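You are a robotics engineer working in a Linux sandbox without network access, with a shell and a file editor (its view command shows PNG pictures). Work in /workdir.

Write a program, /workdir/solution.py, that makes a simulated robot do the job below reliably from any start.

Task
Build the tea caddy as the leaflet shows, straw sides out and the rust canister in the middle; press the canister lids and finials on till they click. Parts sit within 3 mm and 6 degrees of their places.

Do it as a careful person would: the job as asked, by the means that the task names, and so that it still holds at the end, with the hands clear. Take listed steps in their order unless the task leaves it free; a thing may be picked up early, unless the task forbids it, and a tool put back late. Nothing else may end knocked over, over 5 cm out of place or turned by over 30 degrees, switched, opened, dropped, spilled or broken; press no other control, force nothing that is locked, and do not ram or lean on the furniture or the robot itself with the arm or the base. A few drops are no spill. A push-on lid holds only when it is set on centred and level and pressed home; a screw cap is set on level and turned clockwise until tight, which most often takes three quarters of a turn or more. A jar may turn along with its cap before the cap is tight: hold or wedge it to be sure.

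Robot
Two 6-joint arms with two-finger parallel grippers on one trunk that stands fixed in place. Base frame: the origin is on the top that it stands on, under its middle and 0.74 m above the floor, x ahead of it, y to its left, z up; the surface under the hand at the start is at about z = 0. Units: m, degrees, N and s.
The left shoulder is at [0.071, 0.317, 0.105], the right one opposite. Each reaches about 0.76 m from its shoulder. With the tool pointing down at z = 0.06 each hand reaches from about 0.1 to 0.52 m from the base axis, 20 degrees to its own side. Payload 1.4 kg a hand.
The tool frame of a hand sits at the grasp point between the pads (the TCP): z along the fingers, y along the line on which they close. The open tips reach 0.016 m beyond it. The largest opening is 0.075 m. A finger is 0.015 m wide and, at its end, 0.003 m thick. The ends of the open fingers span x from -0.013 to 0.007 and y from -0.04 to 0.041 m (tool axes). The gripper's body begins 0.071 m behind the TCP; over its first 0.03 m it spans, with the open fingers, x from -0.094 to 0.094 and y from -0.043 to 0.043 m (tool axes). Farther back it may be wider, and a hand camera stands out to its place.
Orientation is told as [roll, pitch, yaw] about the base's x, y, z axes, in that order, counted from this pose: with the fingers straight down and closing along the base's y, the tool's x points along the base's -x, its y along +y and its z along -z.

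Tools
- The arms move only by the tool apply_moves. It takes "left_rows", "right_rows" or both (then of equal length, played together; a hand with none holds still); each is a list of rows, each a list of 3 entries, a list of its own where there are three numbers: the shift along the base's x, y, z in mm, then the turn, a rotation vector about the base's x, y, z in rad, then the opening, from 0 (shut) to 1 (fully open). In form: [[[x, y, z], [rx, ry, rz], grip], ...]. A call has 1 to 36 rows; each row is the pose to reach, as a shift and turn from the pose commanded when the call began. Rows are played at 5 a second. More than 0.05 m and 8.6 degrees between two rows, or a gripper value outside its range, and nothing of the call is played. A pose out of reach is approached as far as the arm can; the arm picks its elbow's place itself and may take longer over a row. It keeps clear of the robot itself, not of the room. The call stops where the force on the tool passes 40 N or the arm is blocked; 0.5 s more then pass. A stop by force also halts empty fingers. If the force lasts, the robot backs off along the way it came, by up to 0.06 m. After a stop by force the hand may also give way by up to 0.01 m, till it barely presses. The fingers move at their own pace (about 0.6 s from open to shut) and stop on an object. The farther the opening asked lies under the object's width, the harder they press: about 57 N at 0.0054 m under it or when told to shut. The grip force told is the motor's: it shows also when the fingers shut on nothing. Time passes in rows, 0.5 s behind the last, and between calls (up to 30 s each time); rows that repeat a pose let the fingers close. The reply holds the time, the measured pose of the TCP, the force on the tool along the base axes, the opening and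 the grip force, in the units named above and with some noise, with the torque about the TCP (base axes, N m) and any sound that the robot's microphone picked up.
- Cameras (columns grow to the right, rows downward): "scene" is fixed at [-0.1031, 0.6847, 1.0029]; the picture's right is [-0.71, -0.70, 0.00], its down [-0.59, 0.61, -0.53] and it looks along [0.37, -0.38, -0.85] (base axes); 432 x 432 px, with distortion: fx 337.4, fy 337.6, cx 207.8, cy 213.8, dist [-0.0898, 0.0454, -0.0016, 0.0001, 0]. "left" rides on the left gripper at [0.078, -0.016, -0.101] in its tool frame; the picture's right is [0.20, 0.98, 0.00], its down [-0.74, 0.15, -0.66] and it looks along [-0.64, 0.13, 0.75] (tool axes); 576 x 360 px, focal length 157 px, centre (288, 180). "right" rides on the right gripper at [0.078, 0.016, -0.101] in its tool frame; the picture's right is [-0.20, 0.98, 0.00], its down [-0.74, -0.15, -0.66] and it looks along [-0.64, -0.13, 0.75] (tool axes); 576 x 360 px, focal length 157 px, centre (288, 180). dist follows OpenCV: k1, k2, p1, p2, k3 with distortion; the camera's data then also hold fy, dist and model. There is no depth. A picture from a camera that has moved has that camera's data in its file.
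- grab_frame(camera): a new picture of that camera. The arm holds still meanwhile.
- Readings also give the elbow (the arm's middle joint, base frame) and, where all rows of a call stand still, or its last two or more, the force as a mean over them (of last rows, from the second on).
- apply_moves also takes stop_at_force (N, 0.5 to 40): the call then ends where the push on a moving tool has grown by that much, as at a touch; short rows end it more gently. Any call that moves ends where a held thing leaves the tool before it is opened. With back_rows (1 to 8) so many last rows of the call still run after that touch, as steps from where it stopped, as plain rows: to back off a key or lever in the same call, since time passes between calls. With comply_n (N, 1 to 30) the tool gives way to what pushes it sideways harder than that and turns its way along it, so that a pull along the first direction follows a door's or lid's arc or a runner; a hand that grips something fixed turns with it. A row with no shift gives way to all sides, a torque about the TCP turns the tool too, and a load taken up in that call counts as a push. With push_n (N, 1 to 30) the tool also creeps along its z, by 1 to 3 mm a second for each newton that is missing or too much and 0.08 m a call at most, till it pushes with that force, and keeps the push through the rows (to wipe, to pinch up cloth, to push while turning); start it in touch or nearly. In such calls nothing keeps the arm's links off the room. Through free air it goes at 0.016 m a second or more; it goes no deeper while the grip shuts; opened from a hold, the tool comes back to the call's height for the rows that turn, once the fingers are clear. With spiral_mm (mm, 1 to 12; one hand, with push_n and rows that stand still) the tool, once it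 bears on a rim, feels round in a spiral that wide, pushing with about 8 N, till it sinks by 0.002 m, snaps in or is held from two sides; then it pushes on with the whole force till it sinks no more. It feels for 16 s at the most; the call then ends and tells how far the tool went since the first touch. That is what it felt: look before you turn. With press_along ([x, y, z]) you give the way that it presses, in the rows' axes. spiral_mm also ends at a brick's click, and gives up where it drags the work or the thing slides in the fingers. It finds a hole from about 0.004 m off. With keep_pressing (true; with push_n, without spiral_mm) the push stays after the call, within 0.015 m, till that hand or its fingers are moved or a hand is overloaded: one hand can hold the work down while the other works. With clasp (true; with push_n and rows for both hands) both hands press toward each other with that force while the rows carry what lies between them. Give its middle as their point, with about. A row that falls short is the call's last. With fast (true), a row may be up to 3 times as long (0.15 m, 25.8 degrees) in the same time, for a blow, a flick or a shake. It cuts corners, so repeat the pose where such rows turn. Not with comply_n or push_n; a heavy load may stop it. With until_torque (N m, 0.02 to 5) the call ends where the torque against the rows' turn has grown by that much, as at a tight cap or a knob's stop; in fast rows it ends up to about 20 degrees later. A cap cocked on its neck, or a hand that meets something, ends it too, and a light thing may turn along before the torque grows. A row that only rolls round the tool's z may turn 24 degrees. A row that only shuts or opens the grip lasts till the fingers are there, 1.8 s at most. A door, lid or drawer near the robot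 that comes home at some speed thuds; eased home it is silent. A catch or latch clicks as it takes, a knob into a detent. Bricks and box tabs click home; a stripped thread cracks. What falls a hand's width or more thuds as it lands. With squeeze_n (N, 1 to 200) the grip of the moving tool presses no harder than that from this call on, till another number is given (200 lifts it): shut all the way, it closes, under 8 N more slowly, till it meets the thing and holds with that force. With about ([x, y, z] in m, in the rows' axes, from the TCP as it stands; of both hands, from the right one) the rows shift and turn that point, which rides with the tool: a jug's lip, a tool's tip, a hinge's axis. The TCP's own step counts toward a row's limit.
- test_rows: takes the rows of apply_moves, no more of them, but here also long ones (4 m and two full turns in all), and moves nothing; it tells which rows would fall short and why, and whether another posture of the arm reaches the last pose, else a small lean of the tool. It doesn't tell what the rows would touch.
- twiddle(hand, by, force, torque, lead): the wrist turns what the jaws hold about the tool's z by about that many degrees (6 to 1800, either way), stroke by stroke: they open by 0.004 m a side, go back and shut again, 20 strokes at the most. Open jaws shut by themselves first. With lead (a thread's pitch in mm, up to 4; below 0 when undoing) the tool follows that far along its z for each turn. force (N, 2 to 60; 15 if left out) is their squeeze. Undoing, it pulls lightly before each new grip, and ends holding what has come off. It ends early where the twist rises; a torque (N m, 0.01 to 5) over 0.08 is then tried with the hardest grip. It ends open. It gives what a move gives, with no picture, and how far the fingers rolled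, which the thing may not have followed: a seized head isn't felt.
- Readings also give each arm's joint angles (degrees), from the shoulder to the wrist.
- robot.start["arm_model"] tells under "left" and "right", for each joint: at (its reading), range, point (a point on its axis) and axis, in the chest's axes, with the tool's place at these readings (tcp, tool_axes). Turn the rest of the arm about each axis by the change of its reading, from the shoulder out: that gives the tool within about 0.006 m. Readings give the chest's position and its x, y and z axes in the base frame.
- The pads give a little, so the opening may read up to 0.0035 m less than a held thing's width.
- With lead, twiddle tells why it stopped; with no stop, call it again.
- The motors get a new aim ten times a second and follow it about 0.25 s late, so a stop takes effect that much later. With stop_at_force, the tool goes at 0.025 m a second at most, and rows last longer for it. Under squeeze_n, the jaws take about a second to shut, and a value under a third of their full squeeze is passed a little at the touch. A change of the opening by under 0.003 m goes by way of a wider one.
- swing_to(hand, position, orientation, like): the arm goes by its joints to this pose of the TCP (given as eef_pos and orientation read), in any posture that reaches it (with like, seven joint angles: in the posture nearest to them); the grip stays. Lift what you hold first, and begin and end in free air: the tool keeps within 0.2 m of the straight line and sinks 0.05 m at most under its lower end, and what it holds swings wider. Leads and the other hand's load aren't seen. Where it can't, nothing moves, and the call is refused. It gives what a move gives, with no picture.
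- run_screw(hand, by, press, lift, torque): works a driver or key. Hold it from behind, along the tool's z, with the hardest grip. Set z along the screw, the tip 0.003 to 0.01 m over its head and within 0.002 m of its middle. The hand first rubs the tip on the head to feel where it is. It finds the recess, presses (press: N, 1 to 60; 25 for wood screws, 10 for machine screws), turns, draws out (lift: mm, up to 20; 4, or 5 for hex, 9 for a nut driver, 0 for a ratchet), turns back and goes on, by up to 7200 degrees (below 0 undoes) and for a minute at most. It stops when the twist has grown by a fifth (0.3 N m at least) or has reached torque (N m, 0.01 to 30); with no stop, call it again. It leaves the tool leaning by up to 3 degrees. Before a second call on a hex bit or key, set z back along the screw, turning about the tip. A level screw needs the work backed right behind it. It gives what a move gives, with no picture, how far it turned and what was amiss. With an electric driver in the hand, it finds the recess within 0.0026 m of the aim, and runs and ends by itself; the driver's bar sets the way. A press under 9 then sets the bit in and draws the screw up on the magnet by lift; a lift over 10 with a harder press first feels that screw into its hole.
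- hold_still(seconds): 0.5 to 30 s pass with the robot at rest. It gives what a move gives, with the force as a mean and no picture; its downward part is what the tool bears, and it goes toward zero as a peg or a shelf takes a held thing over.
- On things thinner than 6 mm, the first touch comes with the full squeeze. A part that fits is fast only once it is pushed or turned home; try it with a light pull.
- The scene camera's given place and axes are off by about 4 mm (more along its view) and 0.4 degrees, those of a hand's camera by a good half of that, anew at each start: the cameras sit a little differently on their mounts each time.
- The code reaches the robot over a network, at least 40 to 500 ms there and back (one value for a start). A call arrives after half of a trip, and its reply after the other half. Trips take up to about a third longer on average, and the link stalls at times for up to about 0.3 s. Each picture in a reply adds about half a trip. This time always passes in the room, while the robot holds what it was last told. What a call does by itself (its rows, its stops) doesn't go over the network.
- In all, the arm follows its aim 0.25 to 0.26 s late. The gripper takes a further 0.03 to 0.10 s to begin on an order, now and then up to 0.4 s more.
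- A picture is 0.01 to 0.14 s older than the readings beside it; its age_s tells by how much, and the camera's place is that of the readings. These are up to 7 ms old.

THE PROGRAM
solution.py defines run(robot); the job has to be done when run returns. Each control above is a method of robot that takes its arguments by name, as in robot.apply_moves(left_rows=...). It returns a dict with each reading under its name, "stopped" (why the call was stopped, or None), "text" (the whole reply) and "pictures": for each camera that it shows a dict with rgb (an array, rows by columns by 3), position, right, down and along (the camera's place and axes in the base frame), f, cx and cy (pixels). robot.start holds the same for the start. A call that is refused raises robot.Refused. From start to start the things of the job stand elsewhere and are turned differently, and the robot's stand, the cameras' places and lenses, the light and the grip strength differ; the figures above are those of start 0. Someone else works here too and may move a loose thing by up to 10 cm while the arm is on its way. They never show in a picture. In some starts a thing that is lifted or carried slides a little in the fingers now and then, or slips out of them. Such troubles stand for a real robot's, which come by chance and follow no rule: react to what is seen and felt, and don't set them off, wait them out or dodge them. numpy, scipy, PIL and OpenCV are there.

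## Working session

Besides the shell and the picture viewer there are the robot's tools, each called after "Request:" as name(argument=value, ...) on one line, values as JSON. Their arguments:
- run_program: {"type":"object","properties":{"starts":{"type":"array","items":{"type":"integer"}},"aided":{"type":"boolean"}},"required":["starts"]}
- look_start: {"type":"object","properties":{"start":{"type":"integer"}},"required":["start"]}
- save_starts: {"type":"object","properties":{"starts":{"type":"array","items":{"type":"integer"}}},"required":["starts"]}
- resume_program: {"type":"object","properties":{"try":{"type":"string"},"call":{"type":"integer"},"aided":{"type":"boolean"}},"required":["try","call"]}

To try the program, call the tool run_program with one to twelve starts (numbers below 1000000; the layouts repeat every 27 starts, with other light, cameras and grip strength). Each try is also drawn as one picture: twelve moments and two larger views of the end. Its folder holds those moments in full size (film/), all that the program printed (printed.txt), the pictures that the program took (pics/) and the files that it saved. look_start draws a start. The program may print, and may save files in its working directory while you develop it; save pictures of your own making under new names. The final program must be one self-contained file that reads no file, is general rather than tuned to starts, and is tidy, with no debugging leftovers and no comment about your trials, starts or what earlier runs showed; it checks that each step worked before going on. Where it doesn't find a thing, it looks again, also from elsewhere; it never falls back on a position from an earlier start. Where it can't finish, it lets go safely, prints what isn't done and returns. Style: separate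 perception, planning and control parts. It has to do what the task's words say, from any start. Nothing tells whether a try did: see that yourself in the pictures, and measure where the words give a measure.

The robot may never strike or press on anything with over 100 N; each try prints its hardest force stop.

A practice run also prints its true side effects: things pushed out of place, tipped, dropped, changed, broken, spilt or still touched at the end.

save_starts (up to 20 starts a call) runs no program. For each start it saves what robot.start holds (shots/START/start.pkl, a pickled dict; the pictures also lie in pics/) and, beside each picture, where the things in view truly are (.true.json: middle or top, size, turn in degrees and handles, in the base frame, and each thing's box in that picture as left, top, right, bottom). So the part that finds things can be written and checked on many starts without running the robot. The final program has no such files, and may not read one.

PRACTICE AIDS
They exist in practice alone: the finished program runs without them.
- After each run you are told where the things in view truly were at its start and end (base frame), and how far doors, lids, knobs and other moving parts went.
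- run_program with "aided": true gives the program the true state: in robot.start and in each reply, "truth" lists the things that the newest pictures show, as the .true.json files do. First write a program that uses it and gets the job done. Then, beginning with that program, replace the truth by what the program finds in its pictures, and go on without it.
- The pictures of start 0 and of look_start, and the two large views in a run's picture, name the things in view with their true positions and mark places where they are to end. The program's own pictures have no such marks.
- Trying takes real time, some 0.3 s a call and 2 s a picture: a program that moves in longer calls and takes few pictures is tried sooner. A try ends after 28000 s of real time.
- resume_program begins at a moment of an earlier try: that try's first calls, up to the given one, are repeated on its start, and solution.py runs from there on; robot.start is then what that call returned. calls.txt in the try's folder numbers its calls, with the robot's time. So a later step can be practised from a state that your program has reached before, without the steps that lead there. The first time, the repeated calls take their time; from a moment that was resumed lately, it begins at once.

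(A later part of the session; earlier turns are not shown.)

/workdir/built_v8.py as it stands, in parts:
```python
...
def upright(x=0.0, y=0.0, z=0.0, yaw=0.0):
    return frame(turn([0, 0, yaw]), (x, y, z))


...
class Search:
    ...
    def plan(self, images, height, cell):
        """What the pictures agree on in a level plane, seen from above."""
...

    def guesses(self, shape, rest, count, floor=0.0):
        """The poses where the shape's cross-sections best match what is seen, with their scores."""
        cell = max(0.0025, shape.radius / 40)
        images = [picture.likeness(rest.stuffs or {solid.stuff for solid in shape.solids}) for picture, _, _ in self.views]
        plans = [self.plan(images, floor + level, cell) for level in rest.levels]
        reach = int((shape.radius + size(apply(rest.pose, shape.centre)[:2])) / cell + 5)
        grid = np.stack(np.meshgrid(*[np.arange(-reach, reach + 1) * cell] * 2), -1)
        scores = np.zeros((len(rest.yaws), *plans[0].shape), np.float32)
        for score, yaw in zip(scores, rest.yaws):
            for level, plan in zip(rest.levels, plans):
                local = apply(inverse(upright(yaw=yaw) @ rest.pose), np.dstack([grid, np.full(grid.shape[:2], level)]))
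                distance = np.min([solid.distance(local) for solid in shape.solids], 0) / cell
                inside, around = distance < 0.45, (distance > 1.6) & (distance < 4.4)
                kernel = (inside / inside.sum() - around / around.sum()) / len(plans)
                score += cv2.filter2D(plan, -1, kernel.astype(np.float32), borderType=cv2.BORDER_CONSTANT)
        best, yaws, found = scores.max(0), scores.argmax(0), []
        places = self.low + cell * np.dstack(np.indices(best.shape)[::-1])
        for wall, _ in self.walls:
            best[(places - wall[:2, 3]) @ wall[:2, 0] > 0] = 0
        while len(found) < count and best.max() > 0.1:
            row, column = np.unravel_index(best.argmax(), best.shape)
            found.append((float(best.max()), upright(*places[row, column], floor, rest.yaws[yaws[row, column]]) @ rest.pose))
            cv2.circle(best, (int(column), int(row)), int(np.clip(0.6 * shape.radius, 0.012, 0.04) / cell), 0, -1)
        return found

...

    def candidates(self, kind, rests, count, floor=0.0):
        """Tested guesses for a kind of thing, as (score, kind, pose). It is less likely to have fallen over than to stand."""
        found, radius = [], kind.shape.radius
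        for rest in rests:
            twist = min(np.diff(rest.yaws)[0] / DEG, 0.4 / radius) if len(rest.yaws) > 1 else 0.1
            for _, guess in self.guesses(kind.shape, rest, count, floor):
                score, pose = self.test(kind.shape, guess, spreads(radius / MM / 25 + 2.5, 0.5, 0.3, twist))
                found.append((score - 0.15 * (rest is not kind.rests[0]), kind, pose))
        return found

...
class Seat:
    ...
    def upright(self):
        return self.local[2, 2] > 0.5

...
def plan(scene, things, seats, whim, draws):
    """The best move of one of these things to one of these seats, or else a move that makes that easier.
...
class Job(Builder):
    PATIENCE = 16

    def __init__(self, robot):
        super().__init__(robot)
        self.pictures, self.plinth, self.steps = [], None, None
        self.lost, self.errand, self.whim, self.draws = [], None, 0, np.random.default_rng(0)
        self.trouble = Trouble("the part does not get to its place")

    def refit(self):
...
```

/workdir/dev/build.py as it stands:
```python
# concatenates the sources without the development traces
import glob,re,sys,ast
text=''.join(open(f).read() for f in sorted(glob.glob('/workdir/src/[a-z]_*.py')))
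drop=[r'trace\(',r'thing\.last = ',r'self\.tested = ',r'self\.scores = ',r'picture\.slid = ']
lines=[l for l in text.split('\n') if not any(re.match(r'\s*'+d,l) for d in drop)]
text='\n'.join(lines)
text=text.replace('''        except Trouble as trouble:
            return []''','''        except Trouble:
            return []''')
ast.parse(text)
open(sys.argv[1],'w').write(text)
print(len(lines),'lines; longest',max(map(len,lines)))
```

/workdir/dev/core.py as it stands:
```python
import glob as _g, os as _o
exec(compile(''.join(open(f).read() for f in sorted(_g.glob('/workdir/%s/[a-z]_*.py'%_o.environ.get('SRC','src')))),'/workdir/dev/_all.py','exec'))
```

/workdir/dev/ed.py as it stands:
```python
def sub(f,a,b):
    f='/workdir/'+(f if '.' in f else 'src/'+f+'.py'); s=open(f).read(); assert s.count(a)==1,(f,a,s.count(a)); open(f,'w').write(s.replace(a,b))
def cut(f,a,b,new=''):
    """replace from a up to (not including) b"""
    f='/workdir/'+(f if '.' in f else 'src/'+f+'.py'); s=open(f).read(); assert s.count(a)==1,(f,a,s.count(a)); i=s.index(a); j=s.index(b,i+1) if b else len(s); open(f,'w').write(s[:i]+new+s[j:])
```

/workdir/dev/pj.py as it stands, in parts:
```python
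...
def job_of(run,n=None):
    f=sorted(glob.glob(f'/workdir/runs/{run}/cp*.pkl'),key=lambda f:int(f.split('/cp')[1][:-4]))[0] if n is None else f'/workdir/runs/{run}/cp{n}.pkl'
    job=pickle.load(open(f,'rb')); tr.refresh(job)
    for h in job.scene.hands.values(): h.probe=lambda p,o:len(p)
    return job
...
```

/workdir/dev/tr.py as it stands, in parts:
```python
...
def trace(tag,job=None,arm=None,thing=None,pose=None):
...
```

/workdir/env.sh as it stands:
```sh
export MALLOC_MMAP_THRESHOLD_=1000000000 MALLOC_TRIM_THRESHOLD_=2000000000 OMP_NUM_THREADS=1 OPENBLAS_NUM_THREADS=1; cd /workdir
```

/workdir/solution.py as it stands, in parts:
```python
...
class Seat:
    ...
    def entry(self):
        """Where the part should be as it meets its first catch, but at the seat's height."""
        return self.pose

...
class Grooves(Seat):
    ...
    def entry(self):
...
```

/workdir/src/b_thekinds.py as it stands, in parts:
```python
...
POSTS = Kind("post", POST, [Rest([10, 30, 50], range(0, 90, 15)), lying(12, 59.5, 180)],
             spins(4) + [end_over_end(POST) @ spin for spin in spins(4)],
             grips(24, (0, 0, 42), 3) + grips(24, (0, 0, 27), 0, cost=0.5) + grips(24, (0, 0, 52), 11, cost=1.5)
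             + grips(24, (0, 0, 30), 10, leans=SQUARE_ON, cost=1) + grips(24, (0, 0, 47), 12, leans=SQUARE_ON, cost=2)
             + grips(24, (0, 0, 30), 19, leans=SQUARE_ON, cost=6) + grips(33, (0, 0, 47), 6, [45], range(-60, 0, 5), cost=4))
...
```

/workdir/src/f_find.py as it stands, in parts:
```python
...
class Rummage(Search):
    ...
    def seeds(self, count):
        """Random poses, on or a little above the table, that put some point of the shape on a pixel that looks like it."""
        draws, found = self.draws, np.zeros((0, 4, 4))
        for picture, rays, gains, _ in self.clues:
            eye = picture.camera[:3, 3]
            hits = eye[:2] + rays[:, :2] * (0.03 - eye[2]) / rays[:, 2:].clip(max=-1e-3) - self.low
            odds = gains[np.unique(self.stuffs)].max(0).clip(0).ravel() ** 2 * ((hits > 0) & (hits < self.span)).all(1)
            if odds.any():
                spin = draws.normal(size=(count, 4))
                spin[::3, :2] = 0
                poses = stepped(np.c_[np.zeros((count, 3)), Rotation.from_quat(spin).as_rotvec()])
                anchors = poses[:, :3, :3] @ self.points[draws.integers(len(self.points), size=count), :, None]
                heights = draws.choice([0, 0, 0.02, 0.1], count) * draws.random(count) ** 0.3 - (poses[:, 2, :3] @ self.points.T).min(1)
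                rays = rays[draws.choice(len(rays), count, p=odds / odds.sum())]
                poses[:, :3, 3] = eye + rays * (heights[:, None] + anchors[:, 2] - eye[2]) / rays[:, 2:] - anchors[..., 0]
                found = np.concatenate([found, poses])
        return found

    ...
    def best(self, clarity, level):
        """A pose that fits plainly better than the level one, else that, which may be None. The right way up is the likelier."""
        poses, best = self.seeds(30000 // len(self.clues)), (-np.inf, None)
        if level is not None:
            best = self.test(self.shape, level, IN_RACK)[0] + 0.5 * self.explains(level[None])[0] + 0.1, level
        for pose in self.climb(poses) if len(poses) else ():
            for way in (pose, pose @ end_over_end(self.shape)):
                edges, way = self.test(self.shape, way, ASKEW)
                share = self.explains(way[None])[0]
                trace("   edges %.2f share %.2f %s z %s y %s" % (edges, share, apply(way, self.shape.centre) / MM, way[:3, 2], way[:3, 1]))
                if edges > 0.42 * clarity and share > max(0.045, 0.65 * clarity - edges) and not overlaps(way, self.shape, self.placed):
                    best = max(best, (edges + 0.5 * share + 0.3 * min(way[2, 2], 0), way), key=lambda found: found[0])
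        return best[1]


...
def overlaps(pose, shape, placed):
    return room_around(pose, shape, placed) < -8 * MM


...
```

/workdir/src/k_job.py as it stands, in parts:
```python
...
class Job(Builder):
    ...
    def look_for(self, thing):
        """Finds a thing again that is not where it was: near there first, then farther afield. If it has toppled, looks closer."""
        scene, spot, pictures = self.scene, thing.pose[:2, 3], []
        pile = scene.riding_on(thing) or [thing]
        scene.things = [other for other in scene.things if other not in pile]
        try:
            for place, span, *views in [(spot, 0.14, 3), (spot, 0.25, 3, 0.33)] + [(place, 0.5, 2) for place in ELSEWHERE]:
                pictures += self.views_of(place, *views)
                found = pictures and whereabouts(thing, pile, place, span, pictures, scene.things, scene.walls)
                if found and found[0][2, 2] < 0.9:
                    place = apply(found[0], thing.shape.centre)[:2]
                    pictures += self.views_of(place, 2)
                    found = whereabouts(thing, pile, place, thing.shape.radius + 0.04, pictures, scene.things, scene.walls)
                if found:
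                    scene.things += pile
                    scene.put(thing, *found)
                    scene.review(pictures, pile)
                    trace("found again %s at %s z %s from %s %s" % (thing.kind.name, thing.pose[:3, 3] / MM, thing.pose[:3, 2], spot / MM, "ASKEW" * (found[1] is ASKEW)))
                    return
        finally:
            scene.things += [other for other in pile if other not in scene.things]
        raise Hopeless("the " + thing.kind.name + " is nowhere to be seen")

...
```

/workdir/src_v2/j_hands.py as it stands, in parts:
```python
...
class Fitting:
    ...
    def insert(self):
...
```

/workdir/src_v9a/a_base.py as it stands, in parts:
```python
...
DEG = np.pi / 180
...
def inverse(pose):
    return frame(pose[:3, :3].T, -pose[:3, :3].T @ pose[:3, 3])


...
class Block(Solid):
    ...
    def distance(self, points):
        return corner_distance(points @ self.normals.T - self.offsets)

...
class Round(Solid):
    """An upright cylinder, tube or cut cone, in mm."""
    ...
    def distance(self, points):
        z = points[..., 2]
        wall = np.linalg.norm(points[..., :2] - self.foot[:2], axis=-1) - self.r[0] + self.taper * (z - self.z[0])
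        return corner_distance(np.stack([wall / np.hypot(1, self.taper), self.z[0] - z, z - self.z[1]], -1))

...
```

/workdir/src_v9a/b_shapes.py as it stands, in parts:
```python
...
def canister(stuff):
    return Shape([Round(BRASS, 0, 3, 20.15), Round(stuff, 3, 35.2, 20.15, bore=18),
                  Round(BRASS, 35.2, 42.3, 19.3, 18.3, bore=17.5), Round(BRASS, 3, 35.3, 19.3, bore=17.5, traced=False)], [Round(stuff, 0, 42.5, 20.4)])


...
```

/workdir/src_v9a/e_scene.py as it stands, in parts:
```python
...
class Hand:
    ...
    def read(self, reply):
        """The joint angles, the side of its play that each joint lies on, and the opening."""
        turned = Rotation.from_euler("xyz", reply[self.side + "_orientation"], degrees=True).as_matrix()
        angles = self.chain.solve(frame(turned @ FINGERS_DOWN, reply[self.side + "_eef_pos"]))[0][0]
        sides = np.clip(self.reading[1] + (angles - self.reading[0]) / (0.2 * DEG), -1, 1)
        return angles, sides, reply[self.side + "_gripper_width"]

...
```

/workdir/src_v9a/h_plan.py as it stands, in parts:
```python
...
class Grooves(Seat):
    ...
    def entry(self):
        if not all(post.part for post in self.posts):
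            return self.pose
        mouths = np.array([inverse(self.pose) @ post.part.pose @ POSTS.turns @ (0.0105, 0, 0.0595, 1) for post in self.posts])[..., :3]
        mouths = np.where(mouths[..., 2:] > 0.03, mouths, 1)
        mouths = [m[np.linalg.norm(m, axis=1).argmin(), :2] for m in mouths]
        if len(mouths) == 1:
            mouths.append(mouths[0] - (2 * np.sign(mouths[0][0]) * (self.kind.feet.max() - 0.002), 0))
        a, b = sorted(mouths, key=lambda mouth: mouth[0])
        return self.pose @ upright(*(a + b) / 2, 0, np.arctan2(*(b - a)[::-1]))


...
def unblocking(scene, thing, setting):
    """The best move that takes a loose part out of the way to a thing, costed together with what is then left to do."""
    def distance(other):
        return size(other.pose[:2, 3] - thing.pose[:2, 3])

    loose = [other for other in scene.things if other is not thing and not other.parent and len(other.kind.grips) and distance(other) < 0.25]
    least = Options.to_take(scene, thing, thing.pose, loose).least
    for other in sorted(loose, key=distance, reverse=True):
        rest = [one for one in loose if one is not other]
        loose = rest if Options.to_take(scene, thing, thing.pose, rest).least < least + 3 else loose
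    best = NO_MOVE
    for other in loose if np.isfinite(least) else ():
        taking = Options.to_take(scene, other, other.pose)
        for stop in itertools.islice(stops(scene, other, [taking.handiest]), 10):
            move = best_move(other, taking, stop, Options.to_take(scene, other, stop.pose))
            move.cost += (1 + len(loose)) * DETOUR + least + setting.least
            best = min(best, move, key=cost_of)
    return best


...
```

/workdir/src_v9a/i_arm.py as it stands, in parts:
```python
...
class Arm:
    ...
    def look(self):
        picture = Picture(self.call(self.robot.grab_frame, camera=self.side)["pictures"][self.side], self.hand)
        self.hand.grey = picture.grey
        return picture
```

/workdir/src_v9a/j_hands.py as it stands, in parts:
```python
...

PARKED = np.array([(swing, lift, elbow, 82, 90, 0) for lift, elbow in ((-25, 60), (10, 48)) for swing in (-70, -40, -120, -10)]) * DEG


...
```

```bash
. /workdir/env.sh; cd dev; python - <<'EOF'
from ed import *
sub('k_job','PATIENCE = 16','PATIENCE = 24')
sub('f_find','def guesses(self, shape, rest, count, floor=0.0):','def guesses(self, shape, rest, count):')
sub('f_find','self.plan(images, floor + level, cell)','self.plan(images, level, cell)')
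sub('f_find','upright(*places[row, column], floor, rest.yaws','upright(*places[row, column], 0, rest.yaws')
sub('f_find','def candidates(self, kind, rests, count, floor=0.0):','def candidates(self, kind, rests, count):')
sub('f_find','self.guesses(kind.shape, rest, count, floor):','self.guesses(kind.shape, rest, count):')
EOF
cd ..; python dev/build.py /workdir/built_v9.py; python -m pyflakes built_v9.py 2>&1 | head; diff built_v8.py built_v9.py | grep -c '^[<>]'; cat dev/pj.py; ls runs | tail -12
```

```text
2410 lines; longest 152
python3.13: No module named pyflakes
219
# planning-only check from a run's first checkpoint: pj.py run...
from dv import *
import tr,glob,core
core.trace=lambda *a:None
def job_of(run,n=None):
    f=sorted(glob.glob(f'/workdir/runs/{run}/cp*.pkl'),key=lambda f:int(f.split('/cp')[1][:-4]))[0] if n is None else f'/workdir/runs/{run}/cp{n}.pkl'
    job=pickle.load(open(f,'rb')); tr.refresh(job)
    for h in job.scene.hands.values(): h.probe=lambda p,o:len(p)
    return job
if __name__=='__main__':
  for run in sys.argv[1:]:
    job=job_of(run); sc=job.scene; out=[]; t0=time.time(); used=set(); sp1=spreads(1,1,1,1)
    for h in sc.hands.values(): h.take((PARKED[0],np.zeros(6),OPEN))
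    for name,seats in job.steps:
        seats=list(seats); o=[]
        while seats:
            things=[t for t in sc.things if t.kind in [x.kind for x in seats] and t not in used]
            m=plan(sc,things,seats,0,job.draws)
            if m is None or len(o)>12:
                o.append('FAIL[%s|%s]'%tuple(','.join('%.0f'%min(v.min() for v in O.costs.values()) for O in L) for L in ([Options.to_take(sc,t,t.pose) for t in things],[Options.to_set(sc,x) for x in seats])))
                x=seats.pop(); t=[t for t in things if t.kind is x.kind][0]; x.part=sc.put(t,x.pose,sp1); used.add(t); continue
            l1=np.degrees(np.arccos(-(m.thing.pose@m.grip)[2,2].clip(-1,1)))
            o.append(f"{m.side[0]}{l1:.0f}{'' if m.seat.on else '~' if m.thing in things else '!'}{'d'*bool(m.width==.033)}{'_'*bool(abs(m.seat.pose[2,2])<.5)}:{m.cost:.0f}")
            h=sc.hands[m.side]; tool=off_the_table(m.thing.pose@m.grip); arm=job.arms[m.side]
            room=Room(sc,h,m.width+.014); goal=h.angles_for(withdrawn(tool,Options.RISE,m.thing.pose))[0][0]; hi=room.lofted(goal,.125)
            if room.way_to(hi) is None: o.append('NOWAY1')
            h.take((hi,np.zeros(6),OPEN))
            if room.way_to(goal) is None: o.append('NOWAY2')
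            h.take((h.angles_for(withdrawn(tool,.026,m.thing.pose))[0][0],np.zeros(6),OPEN))
            sc.put(m.thing,h.pose@inverse(inverse(m.thing.pose)@tool),sp1,h); m.thing.width=m.width; sp=best_spin(sc,m.thing,m.seat)
            if sp is None: o.append('NOSPIN'); sp=np.eye(4)
            room=Room(sc,h,m.width,m.thing); t0_=m.seat.pose@sp@inverse(m.thing.local); goal=h.angles_for(raised(t0_,m.seat.hover))[0][0]; hi=room.lofted(goal,t0_[2,3]-m.seat.pose[2,3]+(.11 if m.seat.on else .06))
            if room.way_to(hi) is None: o.append('NOWAY3')
            h.take((hi,np.zeros(6),OPEN))
            if room.way_to(goal) is None: o.append('NOWAY4')
            sc.put(m.thing,m.seat.pose@sp,sp1,m.seat.base); h.take((h.angles_for(raised(t0_,.04))[0][0],np.zeros(6),OPEN))
            if m.seat in seats: seats.remove(m.seat); m.seat.part=m.thing; used.add(m.thing)
        out.append(name[-7:]+' '+' '.join(o))
    print(run,len(sc.things),round(time.time()-t0),'|'.join(out).replace('|nisters',''),flush=True)
def pictures_of(run,job,n=40):
    from rec import load
    sc=job.scene; C=load(run); P=[]; last={}
    for nm,kw,rep in C[:n]:
        if nm=='apply_moves': last['left' if 'left_rows' in kw else 'right']=rep
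        if nm=='grab_frame':
            h=sc.hands[kw['camera']]; sc.follow(h,h.read(last[h.side])); p=Picture(rep['pictures'][h.side],h); sc.locate(p); P.append(p)
    return P
034_start86
034_start92
035_start48
035_start57
035_start58
035_start60
036_start100
036_start101
037_start11
037_start2
037_start22
037_start7
```

```bash
. /workdir/env.sh; sed -n 1,275p built_v9.py
```

```text
"""Builds the tea caddy with two soft arms, guided by the cameras on their hands.

The file has six parts: geometry, shapes of the things, kinematics, perception,
planning, control, and at the end the job itself. Lengths are metres and angles
radians, except in the tables of shapes, which are in millimetres.
"""
import contextlib
import functools
import itertools
import re

import cv2
import numpy as np
from scipy.spatial.transform import Rotation

MM = 0.001
DEG = np.pi / 180


# =============================================================================
# Geometry
# =============================================================================

def skew(v):
    return np.array([[0, -v[2], v[1]], [v[2], 0, -v[0]], [-v[1], v[0], 0]])


def turn(vector):
    """The rotation matrix of a rotation vector."""
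    angle = np.linalg.norm(vector)
    k = skew(np.divide(vector, max(angle, 1e-12)))
    return np.eye(3) + np.sin(angle) * k + (1 - np.cos(angle)) * k @ k


def turn_of(matrix):
    return Rotation.from_matrix(matrix).as_rotvec()


def frame(rotation=np.eye(3), place=(0, 0, 0)):
    pose = np.eye(4)
    pose[:3, :3], pose[:3, 3] = rotation, place
    return pose


def upright(x=0.0, y=0.0, z=0.0, yaw=0.0):
    return frame(turn([0, 0, yaw]), (x, y, z))


def inverse(pose):
    return frame(pose[:3, :3].T, -pose[:3, :3].T @ pose[:3, 3])


def apply(pose, points):
    return np.asarray(points) @ pose[:3, :3].T + pose[:3, 3]


def nudged(pose, step):
    """The pose shifted by step[:3] and turned by step[3:] about its own origin."""
    return frame(turn(step[3:]) @ pose[:3, :3], pose[:3, 3] + step[:3])


def gap(start, goal):
    """The step that nudges one pose onto another."""
    return np.r_[goal[:3, 3] - start[:3, 3], turn_of(goal[:3, :3] @ start[:3, :3].T)]


def raised(poses, height):
    poses = poses.copy()
    poses[..., 2, 3] += height
    return poses


def pivot(point):
    """Maps a step about this point to the same motion told about the origin."""
    matrix = np.eye(6)
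    matrix[:3, 3:] = skew(point)
    return matrix


def in_axes(pose):
    """Maps a step in the pose's own axes to the same motion told about the origin."""
    return pivot(pose[:3, 3]) @ np.kron(np.eye(2), pose[:3, :3])


def yaw_of(pose):
    return np.arctan2(pose[1, 0], pose[0, 0])


def wrap(angle, period=2 * np.pi):
    return (angle + period / 2) % period - period / 2


def unit(vectors):
    return vectors / np.maximum(np.linalg.norm(vectors, axis=-1, keepdims=True), 1e-12)


def size(vector):
    return float(np.linalg.norm(vector))


FINGERS_DOWN = np.diag([-1.0, 1.0, -1.0])


class Solid:
    """A convex solid, the meet of the half-spaces normals . x <= offsets."""
    bore = 0.0

    def hit(self, eye, rays):
        """Which rays hit the solid, how far off, and the surface's normal there."""
        slope = rays @ self.normals.T
        crossing = (self.offsets - self.normals @ eye) / np.where(abs(slope) < 1e-9, 1e-9, slope)
        entries = np.where(slope <= -1e-9, crossing, -9.0)
        near, normal = entries.max(1), self.normals[entries.argmax(1)]
        far = np.where(slope > -1e-9, crossing, 9.0).min(1)
        if self.bore:
            start, flat = (eye - self.centre)[:2], rays[:, :2]
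            a, b = (flat * flat).sum(1) + 1e-12, flat @ start
            root = np.sqrt(np.maximum(b * b - a * (start @ start - self.bore ** 2), 0))
            wall = (root - b) / a
            hollow = ((-root - b) / a < near) & (near < wall)
            near = np.where(hollow, wall, near)
            inward = np.c_[-(start + flat * wall[:, None]) / self.bore, np.zeros(len(rays))]
            normal = np.where(hollow[:, None], inward, normal)
        return (near < far) & (near > 0), near, normal


def corner_distance(beyond):
    """The distance from a solid, given the distances beyond its square-set faces; below 0 inside."""
    return np.linalg.norm(np.maximum(beyond, 0), axis=-1) + np.minimum(beyond.max(-1), 0)


def along(a, b, step):
    """Evenly spread points on a straight edge, and its direction at each."""
    count = max(1, round(size(b - a) / step))
    return a + np.outer((np.arange(count) + 0.5) / count, b - a), np.tile(unit(b - a), (count, 1))


class Block(Solid):
    """A box, or a wedge between two level rectangles (x0, x1, y0, y1), in mm."""
    EDGES = [(i, (i + 1) % 4, 4, i) for i in range(4)] + [(i + 4, (i + 1) % 4 + 4, 5, i) for i in range(4)] \
        + [(i, i + 4, (i - 1) % 4, i) for i in range(4)]

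    def __init__(self, stuff, z0, z1, low, high=None, traced=True):
        self.stuff, self.traced = stuff, traced
        c = np.array([(r[i], r[j], z) for r, z in ((low, z0), (high or low, z1))
                      for i, j in ((0, 2), (1, 2), (1, 3), (0, 3))]) * MM
        sides = [unit(np.cross(c[(i + 1) % 4] - c[i], c[i + 4] - c[i])) for i in range(4)]
        self.corners, self.normals = c, np.array(sides + [(0, 0, -1), (0, 0, 1)])
        self.offsets = (self.normals * c[[0, 1, 2, 3, 0, 4]]).sum(1)
        self.centre = c.mean(0)
        self.radius = np.linalg.norm(c - self.centre, axis=1).max()

    def distance(self, points):
        return corner_distance(points @ self.normals.T - self.offsets)

    def edges(self, eye, step):
        facing = self.normals @ eye > self.offsets
        return [along(self.corners[a], self.corners[b], step)
                for a, b, f, g in self.EDGES if facing[f] or facing[g]]


class Round(Solid):
    """An upright cylinder, tube or cut cone, in mm."""

    def __init__(self, stuff, z0, z1, r0, r1=None, at=(0, 0), bore=0.0, traced=True):
        self.stuff, self.traced, self.bore = stuff, traced, bore * MM
        self.z, self.r = np.array([z0, z1]) * MM, np.array([r0, r1 or r0]) * MM
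        self.foot = np.r_[at, 0] * MM
        self.taper = (self.r[0] - self.r[1]) / (self.z[1] - self.z[0])
        angles = np.arange(24) * np.pi / 12
        sides = unit(np.c_[np.cos(angles), np.sin(angles), np.full(24, self.taper)])
        reach = (self.r[0] + self.taper * self.z[0]) / np.hypot(1, self.taper)
        self.normals = np.vstack([sides, (0, 0, -1), (0, 0, 1)])
        self.offsets = np.r_[reach + sides @ self.foot, -self.z[0], self.z[1]]
        self.centre = self.foot + (0, 0, self.z.mean())
        self.radius = 1.02 * np.hypot(self.r.max(), (self.z[1] - self.z[0]) / 2)

    def distance(self, points):
        z = points[..., 2]
        wall = np.linalg.norm(points[..., :2] - self.foot[:2], axis=-1) - self.r[0] + self.taper * (z - self.z[0])
        return corner_distance(np.stack([wall / np.hypot(1, self.taper), self.z[0] - z, z - self.z[1]], -1))

    def edges(self, eye, step):
        found = []
        for z, r in list(zip(self.z, self.r)) + [(z, self.bore) for z in self.z if self.bore]:
            count = max(6, int(2 * np.pi * r / step))
            a = (np.arange(count) + 0.5) * 2 * np.pi / count
            found.append((self.foot + np.c_[r * np.cos(a), r * np.sin(a), np.full(count, z)],
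                          np.c_[-np.sin(a), np.cos(a), np.zeros(count)]))
        eye = eye - self.foot
        graze = (self.r[0] - self.taper * (eye[2] - self.z[0])) / max(size(eye[:2]), 1e-9)
        for side in (-1, 1) if abs(graze) < 1 else ():
            a = np.arctan2(eye[1], eye[0]) + side * np.arccos(graze)
            ends = self.foot + np.c_[self.r * np.cos(a), self.r * np.sin(a), self.z]
            found.append(along(ends[0], ends[1], step))
        return found


class Shifted:
    """A solid at another pose."""

    def __init__(self, solid, pose):
        self.solid, self.pose, self.back = solid, pose, inverse(pose)
        self.stuff, self.traced, self.centre, self.radius = solid.stuff, solid.traced, apply(pose, solid.centre), solid.radius

    def hit(self, eye, rays):
        hits, near, normal = self.solid.hit(apply(self.back, eye), rays @ self.pose[:3, :3])
        return hits, near, normal @ self.back[:3, :3]

    def distance(self, points):
        return self.solid.distance(apply(self.back, points))

    def edges(self, eye, step):
        return [(apply(self.pose, points), tangents @ self.back[:3, :3])
                for points, tangents in self.solid.edges(apply(self.back, eye), step)]


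class Shape:
    """Solids that move as one: those that are seen, and plainer ones to keep clear of."""

    def __init__(self, solids, hull=None):
        self.solids, self.hull = solids, hull or solids
        centres = np.array([s.centre for s in solids])
        self.centre = (centres.min(0) + centres.max(0)) / 2
        self.radius = max(size(s.centre - self.centre) + s.radius for s in solids + self.hull)

    def balls(self):
        """Small balls (x, y, z, radius) that fill the shape."""
        cell = max(2 * MM, self.radius / 35)
        axes = (np.arange(middle - self.radius, middle + self.radius, cell) for middle in self.centre)
        grid = np.stack(np.meshgrid(*axes), -1).reshape(-1, 3)
        inside = grid[np.min([solid.distance(grid) for solid in self.hull], 0) < 0]
        cells = np.unique((inside - inside.min(0)) // (3.97 * max(cell, 2.5 * MM)), axis=0, return_inverse=True)[1].ravel()
        centres = np.transpose([np.bincount(cells, axis) for axis in inside.T]) / np.bincount(cells)[:, None]
        depths = -np.min([solid.distance(centres) for solid in self.hull], 0)
        return np.c_[centres, np.clip(depths + 1.5 * MM, 3 * MM, 7 * MM)]


def as_one(placed):
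    """The shape that (pose, shape) pairs make together."""
    return Shape([Shifted(solid, pose) for pose, shape in placed for solid in shape.solids],
                 [Shifted(solid, pose) for pose, shape in placed for solid in shape.hull])


def cast(eye, rays, placed):
    """Traces rays through (pose, shape) pairs: depth, stuff, normal and index of what each hits."""
    count = len(rays)
    depth, stuff = np.full(count, 9.0), np.zeros(count, int)
    normal, owner = np.zeros((count, 3)), np.full(count, -1)
    for index, (pose, shape) in enumerate(placed):
        chosen = grazing(apply(pose, shape.centre) - eye, shape.radius, rays)
        start, local = (eye - pose[:3, 3]) @ pose[:3, :3], rays[chosen] @ pose[:3, :3]
        for solid in shape.solids if len(chosen) else ():
            close = grazing(solid.centre - start, solid.radius, local)
            if len(close):
                hits, near, facing = solid.hit(start, local[close])
                hits &= near < depth[chosen[close]]
                close = chosen[close[hits]]
                depth[close], stuff[close], owner[close] = near[hits], solid.stuff, index
                normal[close] = facing[hits] @ pose[:3, :3].T
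    return depth, stuff, normal, owner


def grazing(centre, radius, rays):
    """The indices of the rays from the origin that pass through a ball."""
    beyond = centre @ centre - radius ** 2
    return np.flatnonzero(rays @ centre > (np.sqrt(beyond) if beyond > 0 else -9))


# =============================================================================
# Shapes of the things, in mm, each standing on z = 0
# =============================================================================

TABLE, DARK, WOOD, HOLE, BRASS, TEAL, RUST, GOLD, PALE, BOARD, PAPER, BACK = range(12)
```

```bash
. /workdir/env.sh; cat src/c_kin.py src/d_see.py; cat > dev/lint.py <<'EOF'
import ast,sys,re,collections
src=open(sys.argv[1]).read(); tree=ast.parse(src)
words=collections.Counter(re.findall(r'\w+',src))
loads=collections.Counter([n.id for n in ast.walk(tree) if isinstance(n,ast.Name) and isinstance(n.ctx,ast.Load)]+[n.attr for n in ast.walk(tree) if isinstance(n,ast.Attribute) and isinstance(n.ctx,ast.Load)])
for n in ast.walk(tree):
    if isinstance(n,(ast.FunctionDef,ast.ClassDef)) and not loads[n.name] and not n.name.startswith('__'): print('unused def',n.name)
    if isinstance(n,ast.Attribute) and isinstance(n.ctx,ast.Store) and not loads[n.attr]: print('unused attr',n.attr,n.lineno)
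    if isinstance(n,ast.Name) and isinstance(n.ctx,ast.Store) and not loads[n.id] and n.id!='_': print('unused name',n.id,n.lineno)
    if isinstance(n,ast.FunctionDef):
        L={m.id for m in ast.walk(n) if isinstance(m,ast.Name) and isinstance(m.ctx,ast.Load)}
        S={m.id for m in ast.walk(n) if isinstance(m,ast.Name) and isinstance(m.ctx,ast.Store)}|{a.arg for a in n.args.args}|{m.name for m in ast.walk(n) if isinstance(m,ast.ExceptHandler) and m.name}
        if S-L-{'_','self'}: print('unused local',n.name,S-L-{'_','self'})
for i,l in enumerate(src.split('\n')):
    if len(l)>130: print('long',i+1,len(l),l.strip()[:70])
    if 'trace(' in l: print('trace',i+1)
EOF
python dev/lint.py built_v9.py
```

```text
# =============================================================================
# Kinematics
# =============================================================================

JOINTS = [0, 1, 3, 4, 5, 6]


class Chain:
    """One arm's joints, from the robot's own model. All methods take stacks of poses or joint angles."""

    def __init__(self, start, side):
        model, chest = start["arm_model"][side], np.array(start["chest position"])
        self.rest = np.radians(model["at"])[JOINTS]
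        self.low, self.high = np.radians(model["range"])[JOINTS].T
        self.points = np.array(model["point"])[JOINTS] + chest
        self.axes = unit(np.array(model["axis"])[JOINTS])
        self.tool = frame(Rotation.from_matrix(np.transpose(model["tool_axes"])).as_matrix(), model["tcp"] + chest)
        p, a = self.points, self.axes
        self.foot = p[0, :2]
        self.wrist = apply(inverse(self.tool), p[5] + a[5] * ((p[4] - p[5]) @ a[5]))
        self.links = [size(p[2] - p[1]), size(p[3] - p[2]), size(apply(self.tool, self.wrist) - p[3])]
        self.shoulder = size(p[1, :2] - self.foot), p[1, 2]
        self.zero = self._bends(self.tool[None])[0][0]
        probes = self.forward(self.rest + 0.02 * np.eye(6))[0]
        self.sense = np.sign(np.diag(wrap(self._bends(probes)[0] - self.zero)))

    def forward(self, angles):
        """The tool's poses, and the points and axes of the joints."""
        angles = np.atleast_2d(angles)
        pose = np.tile(np.eye(4), (len(angles), 1, 1))
        points, axes = [], []
        for point, axis, angle in zip(self.points, self.axes, (angles - self.rest).T):
            points.append(pose[:, :3, :3] @ point + pose[:, :3, 3])
            axes.append(pose[:, :3, :3] @ axis)
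            k = np.zeros((4, 4))
            k[:3, :3], k[:3, 3] = skew(axis), np.cross(point, axis)
            pose = pose @ (np.eye(4) + np.sin(angle)[:, None, None] * k + (1 - np.cos(angle))[:, None, None] * (k @ k))
        return pose @ self.tool, np.stack(points, 1), np.stack(axes, 1)

    def _bends(self, poses):
        """The joints' geometric angles, and how far the arm is from fully stretched."""
        x, z = poses[:, :3, 0], poses[:, :3, 2]
        wrist = poses[:, :3, :3] @ self.wrist + poses[:, :3, 3]
        offset = wrist[:, :2] - self.foot
        swing = np.arctan2(offset[:, 1], offset[:, 0])
        out = np.c_[np.cos(swing), np.sin(swing), np.zeros(len(poses))]
        across = np.cross((0, 0, 1), out)
        pitch = np.arctan2((z * out).sum(1), -z[:, 2])
        sway = np.arcsin(np.clip((z * across).sum(1), -1, 1))
        hinge = unit(np.cross(across, z))
        roll = np.arctan2((np.cross(hinge, x) * z).sum(1), (hinge * x).sum(1))
        upper, fore, last = self.links
        r = np.linalg.norm(offset, axis=1) - last * np.sin(pitch) - self.shoulder[0]
        h = wrist[:, 2] + last * np.cos(pitch) - self.shoulder[1]
        cosine = (r * r + h * h - upper ** 2 - fore ** 2) / (2 * upper * fore)
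        elbow = np.arccos(np.clip(cosine, -1, 1))
        lift = np.arctan2(h, r) + np.arctan2(fore * np.sin(elbow), upper + fore * np.cos(elbow))
        stretch = np.where(cosine < 1, np.maximum(elbow - 0.3, (elbow - 0.3) / 5), -cosine)
        return np.c_[swing, lift, elbow, pitch - lift + elbow, sway, roll], stretch

    def solve(self, poses):
        """The joint angles for these poses, and their least distance from a joint's end."""
        bends, stretch = self._bends(np.reshape(poses, (-1, 4, 4)))
        middle = (self.low + self.high) / 2
        angles = middle + wrap(self.rest + self.sense * (bends - self.zero) - middle)
        return angles, np.minimum(self.slack(angles), stretch)

    def slack(self, angles):
        return np.minimum(angles - self.low, self.high - angles).min(-1)


# =============================================================================
# Perception: pictures, and how well a shape's edges lie on them
# =============================================================================

def sample(image, pixels):
    flat = pixels.reshape(len(pixels), -1, 2).astype(np.float32)
    values = cv2.remap(image, flat[..., 0], flat[..., 1], cv2.INTER_LINEAR, borderMode=cv2.BORDER_REPLICATE)
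    return values.reshape(pixels.shape[:-1] + image.shape[2:])


def tint_of(rgb):
    """Red against blue and green against both, whatever the brightness; and the brightness, weighed less."""
    red, green, blue = np.moveaxis(rgb, -1, 0)
    warm, leafy, total = red - blue, 2 * green - red - blue, red + green + blue + 12
    scale = np.hypot(warm, leafy) + 0.25 * total
    return np.stack([warm / scale, leafy / scale, 0.2 * np.log(total)], -1)


class Picture:
    """A hand camera's picture, balanced so that the table is grey, with that hand's reading."""

    def __init__(self, shot, hand):
        self.hand, self.reading, self.agreement = hand, hand.reading, 0
        self.focal, self.middle = shot["f"], np.array([shot["cx"], shot["cy"]]) - 0.5
        rgb = shot["rgb"].astype(np.float32)
        pixels = rgb[::4, ::4].reshape(-1, 3)
        shares = pixels / (pixels.sum(1, keepdims=True) + 1e-6)
        shares = shares[(pixels.sum(1) > 150) & (pixels.max(1) < 235)]
        grey = np.median(shares, axis=0) if hand.grey is None else hand.grey
        for width in (0.09, 0.05, 0.025, 0.015):
            close = shares[np.linalg.norm(shares - grey, axis=1) < width]
            grey = np.median(close, axis=0) if len(close) > 300 else grey
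        image = rgb / (3 * grey).astype(np.float32)
        self.grey, self.image = grey, np.where(rgb > 250, image.max(-1, keepdims=True), image)
        self.tint = tint_of(self.image)
        self.extent = np.array(rgb.shape[1::-1])

    def project(self, points):
        return points[..., :2] / np.maximum(points[..., 2:], 1e-3) * self.focal + self.middle

    def rays(self, pixels):
        return unit(np.concatenate([(pixels - self.middle) / self.focal, np.ones(pixels.shape[:-1] + (1,))], -1))

    def shows(self, points, border=3):
        pixels = self.project(points)
        return (points[..., 2] > 0.02) & (pixels > border).all(-1) & (pixels < self.extent - 1 - border).all(-1)

    def owners(self, placed, stride):
        """For every so manyth pixel, which of the (pose, shape) pairs the camera should see there; -1 for none."""
        grid = np.stack(np.meshgrid(*(np.arange(0, n, stride) for n in self.extent)), -1)
        rays = self.rays(grid).reshape(-1, 3) @ self.camera[:3, :3].T
        return cast(self.camera[:3, 3], rays, placed)[3].reshape(grid.shape[:2])

    def repeats(self, earlier, region):
        """Whether the pattern inside a region lies just where it lay in an earlier picture."""
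        rows, columns = np.nonzero(cv2.erode(region.astype(np.uint8), np.ones((5, 5)), borderValue=0))
        old, new = (np.dstack(np.gradient(cv2.GaussianBlur(p.tint, (0, 0), 1.2), axis=(0, 1))) for p in (earlier, self))
        still, *shifted = (unit(old[rows, columns].ravel()) @ unit(new[rows + i, columns + j].ravel())
                           for i, j in itertools.product((0, -2, 2), repeat=2))
        return still > max(0.5, max(shifted) + 0.06)

    def likeness(self, stuffs):
        """How much each pixel looks like one of these stuffs, from 0 to 1."""
        depth = np.linalg.norm(self.tint[..., :2], axis=-1)
        if PAPER in stuffs:
            light = self.image.mean(-1)
            table = np.median(light[(depth < 0.1) & (light > 70)])
            ridges = cv2.morphologyEx(light, cv2.MORPH_TOPHAT, np.ones((7, 7))) * (light > 0.8 * table) * (depth < 0.4)
            return np.clip(np.maximum((light - table) / (min(1.6 * table, 245) - table) * 3 - 1.5, 5 * ridges / table - 0.5), 0, 1)
        nearest = (self.tint[..., :2] @ unit(TINTS[list(stuffs), :2]).T.astype(np.float32)).max(-1) / (depth + 1e-6)
        return np.clip((depth - 0.12) / 0.1, 0, 1) * np.clip((nearest - 0.88) / 0.08, 0, 1)


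class Outline:
    """Points on the edges of one thing that a camera should see, with the stuff on either side."""
    NOISE = 0.4

    def __init__(self, picture, camera, placed, index, spacing=2.5):
        pose, shape = placed[index]
        view = inverse(camera) @ pose
        eye = inverse(view)[:3, 3]
        edges = [(*edge, np.full(len(edge[0]), number)) for number, solid in enumerate(shape.solids) if solid.traced
                 for edge in solid.edges(eye, spacing * max(size(solid.centre - eye), 0.1) / picture.focal)]
        points, tangents, solids = (np.concatenate(column) for column in zip(*edges))
        spots = apply(view, points)
        pixels = picture.project(spots)
        runs = picture.project(apply(view, points + 1e-4 * tangents)) - pixels
        keep = picture.shows(spots) & (np.linalg.norm(runs, axis=1) * spots[:, 2] > 2.5e-5 * picture.focal)
        points, solids, spots, pixels, runs = (a[keep] for a in (points, solids, spots, pixels, runs))
        normals = unit(runs[:, ::-1] * (-1, 1))
        rays = picture.rays(np.concatenate([pixels + k * normals for k in (0, -0.8, 0.8)])) @ camera[:3, :3].T
        depth, stuff, facing, owner = (a.reshape(3, len(points), *a.shape[1:]) for a in cast(camera[:3, 3], rays, placed))
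        reach, own = np.linalg.norm(spots, axis=1), owner[1:] == index
        keep = (depth[0] > reach - 1.2 * MM) & own.any(0) & (own | (depth[1:] > reach - 2 * MM)).all(0)
        keep &= (stuff[1] != stuff[2]) | ((facing[1] * facing[2]).sum(1) < 0.7) | (abs(depth[1] - depth[2]) > 6 * MM)
        self.picture, self.points, self.normals, self.solids = picture, points[keep], normals[keep], solids[keep]
        self.stuffs, self.outward = stuff[1:, keep], (own[0] * 1.0 - own[1])[keep]
        self.change = TINTS[self.stuffs[1]] - TINTS[self.stuffs[0]]
        self.bold = np.linalg.norm(self.change, axis=1) > 0.15

    def __len__(self):
        return len(self.points)

    def slopes(self, view):
        """How far each point moves across its edge, in pixels, for a step in the thing's own axes."""
        spots = apply(view, self.points)
        pull = np.c_[self.normals, -(self.normals * spots[:, :2]).sum(1) / spots[:, 2]]
        pull = pull * (self.picture.focal / spots[:, 2:]) @ view[:3, :3]
        return np.c_[pull, np.cross(self.points, pull)]

    def match(self, view, reach):
        """Looks across each edge for a step of the right colours: how far off it lies, and how clear it is."""
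        picture, normals = self.picture, self.normals[:, None]
        span = np.ceil(np.max(reach)) + 2.5
        offsets = np.arange(-span, span + 0.1, 0.5)
        line = picture.project(apply(view, self.points))[:, None] + offsets[:, None] * normals
        colours = sum(sample(picture.image, line + k * normals[..., ::-1] * (1, -1)) for k in (-1, 0, 1)) / 3
        steps = colours[:, 2:] - colours[:, :-2]
        strength = np.sqrt(steps.mean(-1) ** 2 + 3 * steps.var(-1))
        before, here, after, offsets = strength[:, 2:-4], strength[:, 3:-3], strength[:, 4:-2], offsets[4:-4]
        tints = tint_of(colours)
        change, wanted = tints[:, 8:] - tints[:, :-8], self.change[:, None]
        fits = np.where(self.bold[:, None],
                        np.clip(2 * (change * wanted).sum(-1) / ((wanted ** 2).sum(-1) + 1e-6), 0, 1),
                        0.7 * np.clip(1.3 - 3 * np.linalg.norm(change[..., :2], axis=-1), 0, 1))
        far = offsets / np.reshape(reach, (-1, 1))
        score = (here >= before) * (here > after) * here / (here + 8) * fits * np.exp(-far ** 2 / 2) * (abs(far) < 1.2)
        best = np.arange(len(score)), score.argmax(1)
        a, b, c = before[best], here[best], after[best]
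        clear = score[best] * (score[best] > 0.12)
        return (offsets[best[1]] + 0.25 * (a - c) / np.minimum(a - 2 * b + c, -1e-6)) * (clear > 0), clear

    def contrast(self, views, width):
        """For many views at once: how well the colours on both sides of the edges agree, from 0 to about 1."""
        chosen = np.flatnonzero(self.bold)
        chosen = chosen[::1 + len(chosen) // 120]
        spots = self.points[chosen] @ views[:, :3, :3].transpose(0, 2, 1) + views[:, None, :3, 3]
        pixels, side, wanted = self.picture.project(spots), width * self.normals[chosen], self.change[chosen]
        change = sample(self.picture.tint, pixels + side) - sample(self.picture.tint, pixels - side)
        square = (wanted ** 2).sum(1)
        astray = abs(change[..., 0] * wanted[:, 1] - change[..., 1] * wanted[:, 0]) / square
        return (np.clip((change * wanted).sum(-1) / square, -0.5, 0.8) - np.clip(astray - 0.2, 0, 0.4)).mean(1) / 0.8

    def blur(self, view, doubt):
        """How far off, in pixels, the edges may be for this covariance of the thing's pose."""
        slopes = self.slopes(view)
        return float(np.sqrt(np.percentile((slopes @ doubt * slopes).sum(1), 80)))

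    def fit(self, view, doubt, step, reaches, glare):
        """Draws the outline onto the picture, where the thing may look larger or smaller by `glare` pixels all round.

        Gives the step, the information gained and the share of edges met.
        """
        for reach in reaches:
            now = view @ stepped(step)
            offsets, clear = self.match(now, reach)
            slopes = np.c_[self.slopes(now), self.outward]
            misses, offsets = offsets, offsets + slopes[:, :6] @ step
            for tolerance in (reach, 0.5 * reach, 0.3 * reach):
                weights = clear / (1 + (misses / tolerance) ** 2) / (self.NOISE ** 2 * (1 + len(self) / 40))
                normal, pull = slopes.T @ (slopes * weights[:, None]), slopes.T @ (weights * offsets)
                swell = normal[6] / (normal[6, 6] + glare ** -2)
                information = (normal - np.outer(swell, normal[6]))[:6, :6]
                step = doubt @ np.linalg.solve(information @ doubt + np.eye(6), (pull - swell * pull[6])[:6])
                grown = pull[6] / (normal[6, 6] + glare ** -2) - swell[:6] @ step
                misses = offsets - slopes @ np.r_[step, grown]
        return step, information, float(((clear > 0.15) & (abs(misses) < 0.9))[self.bold].mean())


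def covariance(pose, spread, axes=None):
    """The covariance, in a pose's own axes, of these deviations along other axes (else the base's, at the pose)."""
    slopes = np.linalg.solve(in_axes(pose), in_axes(upright(*pose[:3, 3]) if axes is None else axes))
    return slopes @ np.diag(spread ** 2) @ slopes.T


def stepped(steps):
    """The poses that steps in a thing's own axes lead to."""
    steps = np.asarray(steps)
    poses = np.zeros(steps.shape[:-1] + (4, 4))
    poses[..., :3, :3] = Rotation.from_rotvec(steps[..., 3:]).as_matrix()
    poses[..., :3, 3], poses[..., 3, 3] = steps[..., :3], 1
    return poses


def grope(sights, doubt, blur, count=500):
    """Searches, by narrowing random draws, for the step that lays (outline, view) pairs best on their pictures."""
    draws = np.random.default_rng(0)
    root, best, spread = np.linalg.cholesky(doubt), np.zeros(6), 1.3 * np.eye(6)
    for width in np.geomspace(np.clip(blur / 2, 2, 7), 1.5, 4):
        tries = best + np.vstack([np.zeros(6), draws.normal(size=(count, 6)) @ spread.T])
        poses = stepped(tries @ root.T)
        scores = np.average([outline.contrast(view @ poses, width) for outline, view in sights], axis=0,
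                            weights=[np.sqrt(outline.bold.sum()) for outline, _ in sights])
        order = np.argsort(0.002 * (tries ** 2).sum(1) - scores)
        best, around = tries[order[0]], tries[order[1:20]] - tries[order[0]]
        spread, count = np.linalg.cholesky(around.T @ around / 25 + 1e-6 * np.eye(6)), 250
    return root @ best, float(scores[order[0]])
unused def run
unused local guesses {'score'}
unused name TABLE 275
long 299 152 Round(BRASS, 35.2, 42.3, 19.3, 18.3, bore=17.5), Round(BRASS, 3, 35.3,
long 592 131 return np.clip(np.maximum((light - table) / (min(1.6 * table, 245) - t
long 1181 136 heights = draws.choice([0, 0, 0.02, 0.1], count) * draws.random(count)
long 1212 136 if edges > 0.42 * clarity and share > max(0.045, 0.65 * clarity - edge
long 1489 135 mouths = np.array([inverse(self.pose) @ post.part.pose @ POSTS.turns @
long 1701 141 loose = [other for other in scene.things if other is not thing and not
long 1934 134 PARKED = np.array([(swing, lift, elbow, 82, 90, 0) for lift, elbow in 
long 2305 131 """Finds a thing again that is not where it was: near there first, the
```

```bash
. /workdir/env.sh; cd dev; python - <<'EOF'
from ed import *
sub('a_base','''The file has six parts: geometry, shapes of the things, kinematics, perception,
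planning, control, and at the end the job itself. Lengths''','''Its parts are geometry, the shapes and kinds of things, kinematics, perception,
planning, control, and at the end the job itself. Lengths''')
sub('b_shapes','''bore=17.5, traced=False)], [Round(stuff, 0, 42.5, 20.4)])''','''bore=17.5, traced=False)],
                 [Round(stuff, 0, 42.5, 20.4)])''')
sub('d_see','''            return np.clip(np.maximum((light - table) / (min(1.6 * table, 245) - table) * 3 - 1.5, 5 * ridges / table - 0.5), 0, 1)
''','''            white = (light - table) / (min(1.6 * table, 245) - table)
            return np.clip(np.maximum(3 * white - 1.5, 5 * ridges / table - 0.5), 0, 1)
''')
sub('f_find','''                heights = draws.choice([0, 0, 0.02, 0.1], count) * draws.random(count) ** 0.3 - (poses[:, 2, :3] @ self.points.T).min(1)
''','''                heights = draws.choice([0, 0, 0.02, 0.1], count) * draws.random(count) ** 0.3
                heights -= (poses[:, 2, :3] @ self.points.T).min(1)
''')
sub('f_find','''                if edges > 0.42 * clarity and share > max(0.045, 0.65 * clarity - edges) and not overlaps(way, self.shape, self.placed):
''','''                plain = edges > 0.42 * clarity and share > max(0.045, 0.65 * clarity - edges)
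                if plain and not overlaps(way, self.shape, self.placed):
''')
sub('h_plan','''        mouths = np.array([inverse(self.pose) @ post.part.pose @ POSTS.turns @ (0.0105, 0, 0.0595, 1) for post in self.posts])[..., :3]
''','''        mouths = np.array([inverse(self.pose)[:3] @ post.part.pose @ POSTS.turns @ (0.0105, 0, 0.0595, 1) for post in self.posts])
''')
sub('h_plan','''    loose = [other for other in scene.things if other is not thing and not other.parent and len(other.kind.grips) and distance(other) < 0.25]
''','''    loose = [other for other in scene.things
             if other is not thing and not other.parent and len(other.kind.grips) and distance(other) < 0.25]
''')
sub('j_hands','''PARKED = np.array([(swing, lift, elbow, 82, 90, 0) for lift, elbow in ((-25, 60), (10, 48)) for swing in (-70, -40, -120, -10)]) * DEG
''','''PARKED = np.array([(swing, lift, elbow, 82, 90, 0)
                   for lift, elbow in ((-25, 60), (10, 48)) for swing in (-70, -40, -120, -10)]) * DEG
''')
sub('k_job','''"""Finds a thing again that is not where it was: near there first, then farther afield. If it has toppled, looks closer."""''','''"""Finds a lost thing again: near where it was first, then farther afield. If it has toppled, it gets a closer look."""''')
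sub('k_job','''            except Trouble as trouble:
                trace("TROUBLE %s" % trouble)''','''            except (Trouble, np.linalg.LinAlgError) as trouble:
                trace("TROUBLE %s" % trouble)''')
sub('k_job','''    except Trouble as trouble:
        print("Cannot go on:", trouble)''','''    except (Trouble, np.linalg.LinAlgError) as trouble:
        print("Cannot go on:", trouble)''')
EOF
cd ..; python dev/build.py /workdir/built_v9.py; python dev/lint.py built_v9.py; cd dev; (python pj.py 034_start86 > /tmp/pj_a.txt 2>&1 &  SRC=src_v8 python pj.py 034_start86 > /tmp/pj_b.txt 2>&1; wait); cat /tmp/pj_a.txt /tmp/pj_b.txt; python t50.py 3 8 9
```

```text
2416 lines; longest 130
unused def run
unused local guesses {'score'}
unused name TABLE 275
034_start86 23 77 nisters l0:0 l0:0 l5:0|er lids r0~:3 l0:0 r15~:4 l0:0 r15~:4 l0:0|posts l5:0 l25:4 l35~:7 l5:1 l5~_:24 r45~:11 l0:2| panels l0:2 l5:13| panels l0:0 l10:13 l0:0|collar l0:0|finials l5:2 l5:2 l5:2 l20:4|rst lid l10:2
034_start86 23 77 nisters l0:0 l0:0 l5:0|er lids r0~:3 l0:0 r15~:4 l0:0 r15~:4 l0:0|posts l5:0 l25:4 l35~:7 l5:1 l5~_:24 r45~:11 l0:2| panels l0:2 l5:13| panels l0:0 l10:13 l0:0|collar l0:0|finials l5:2 l5:2 l5:2 l20:4|rst lid l10:2
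8 035_start60 teal canister (489, 577, 28) 4.6 s ['level score 0.00']
    ASKEW [495.00 571.00  27.00] [-0.44 -0.07  0.90] [-0.82 -0.37 -0.43] True 0.7381871114646443
    plan 0.9 s ('left', 'teal canister', np.float64(0.8), np.float64(0.040600000000000004), array([-0.35,  0.12, -0.93]), array([316.00, 162.07,  17.79]))
9 037_start2 rust canister (401, 591, 20) 3.8 s ['level score 0.00']
    ASKEW [400.00 590.00  19.00] [-0.97  0.22 -0.02] [-0.07 -0.42 -0.91] True 0.809018860876671
    plan 8.9 s ('left', 'rust canister', np.float64(8.7), np.float64(0.040600000000000004), array([-0.72,  0.09, -0.69]), array([220.00, 520.00,   0.00]))
```

```bash
. /workdir/env.sh; cd dev; cat > /tmp/t.py <<'EOF'
import sys; sys.path.insert(0,'/workdir/dev')
from pj import *
f=sorted(glob.glob('/workdir/runs/034_start86/cp*.pkl'),key=lambda f:int(f.split('/cp')[1][:-4]))[-1]
job=job_of('034_start86',int(f.split('/cp')[1][:-4]))
print([ (s.entry[:3,3]*1000).round(3) for n,S in job.steps for s in S if 'panel' in n], job.scene.stands[0].entry[:3,3]*1000)
EOF
python /tmp/t.py; SRC=src_v8 python /tmp/t.py; cd ..; rm -rf src_v9a; cp -r src src_v9; cp built_v9.py solution.py; python -c "import solution"
```

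```text
[array([168.5, 226.6,  18.2]), array([324.9, 194.4,  17.9]), array([256.8, 259.4,  18.0]), array([236.6, 161.6,  18.1])] [207.1 167.8  18.1]
[array([168.5, 226.6,  18.2]), array([324.9, 194.4,  17.9]), array([256.8, 259.4,  18.0]), array([236.6, 161.6,  18.1])] [207.1 167.8  18.1]
```

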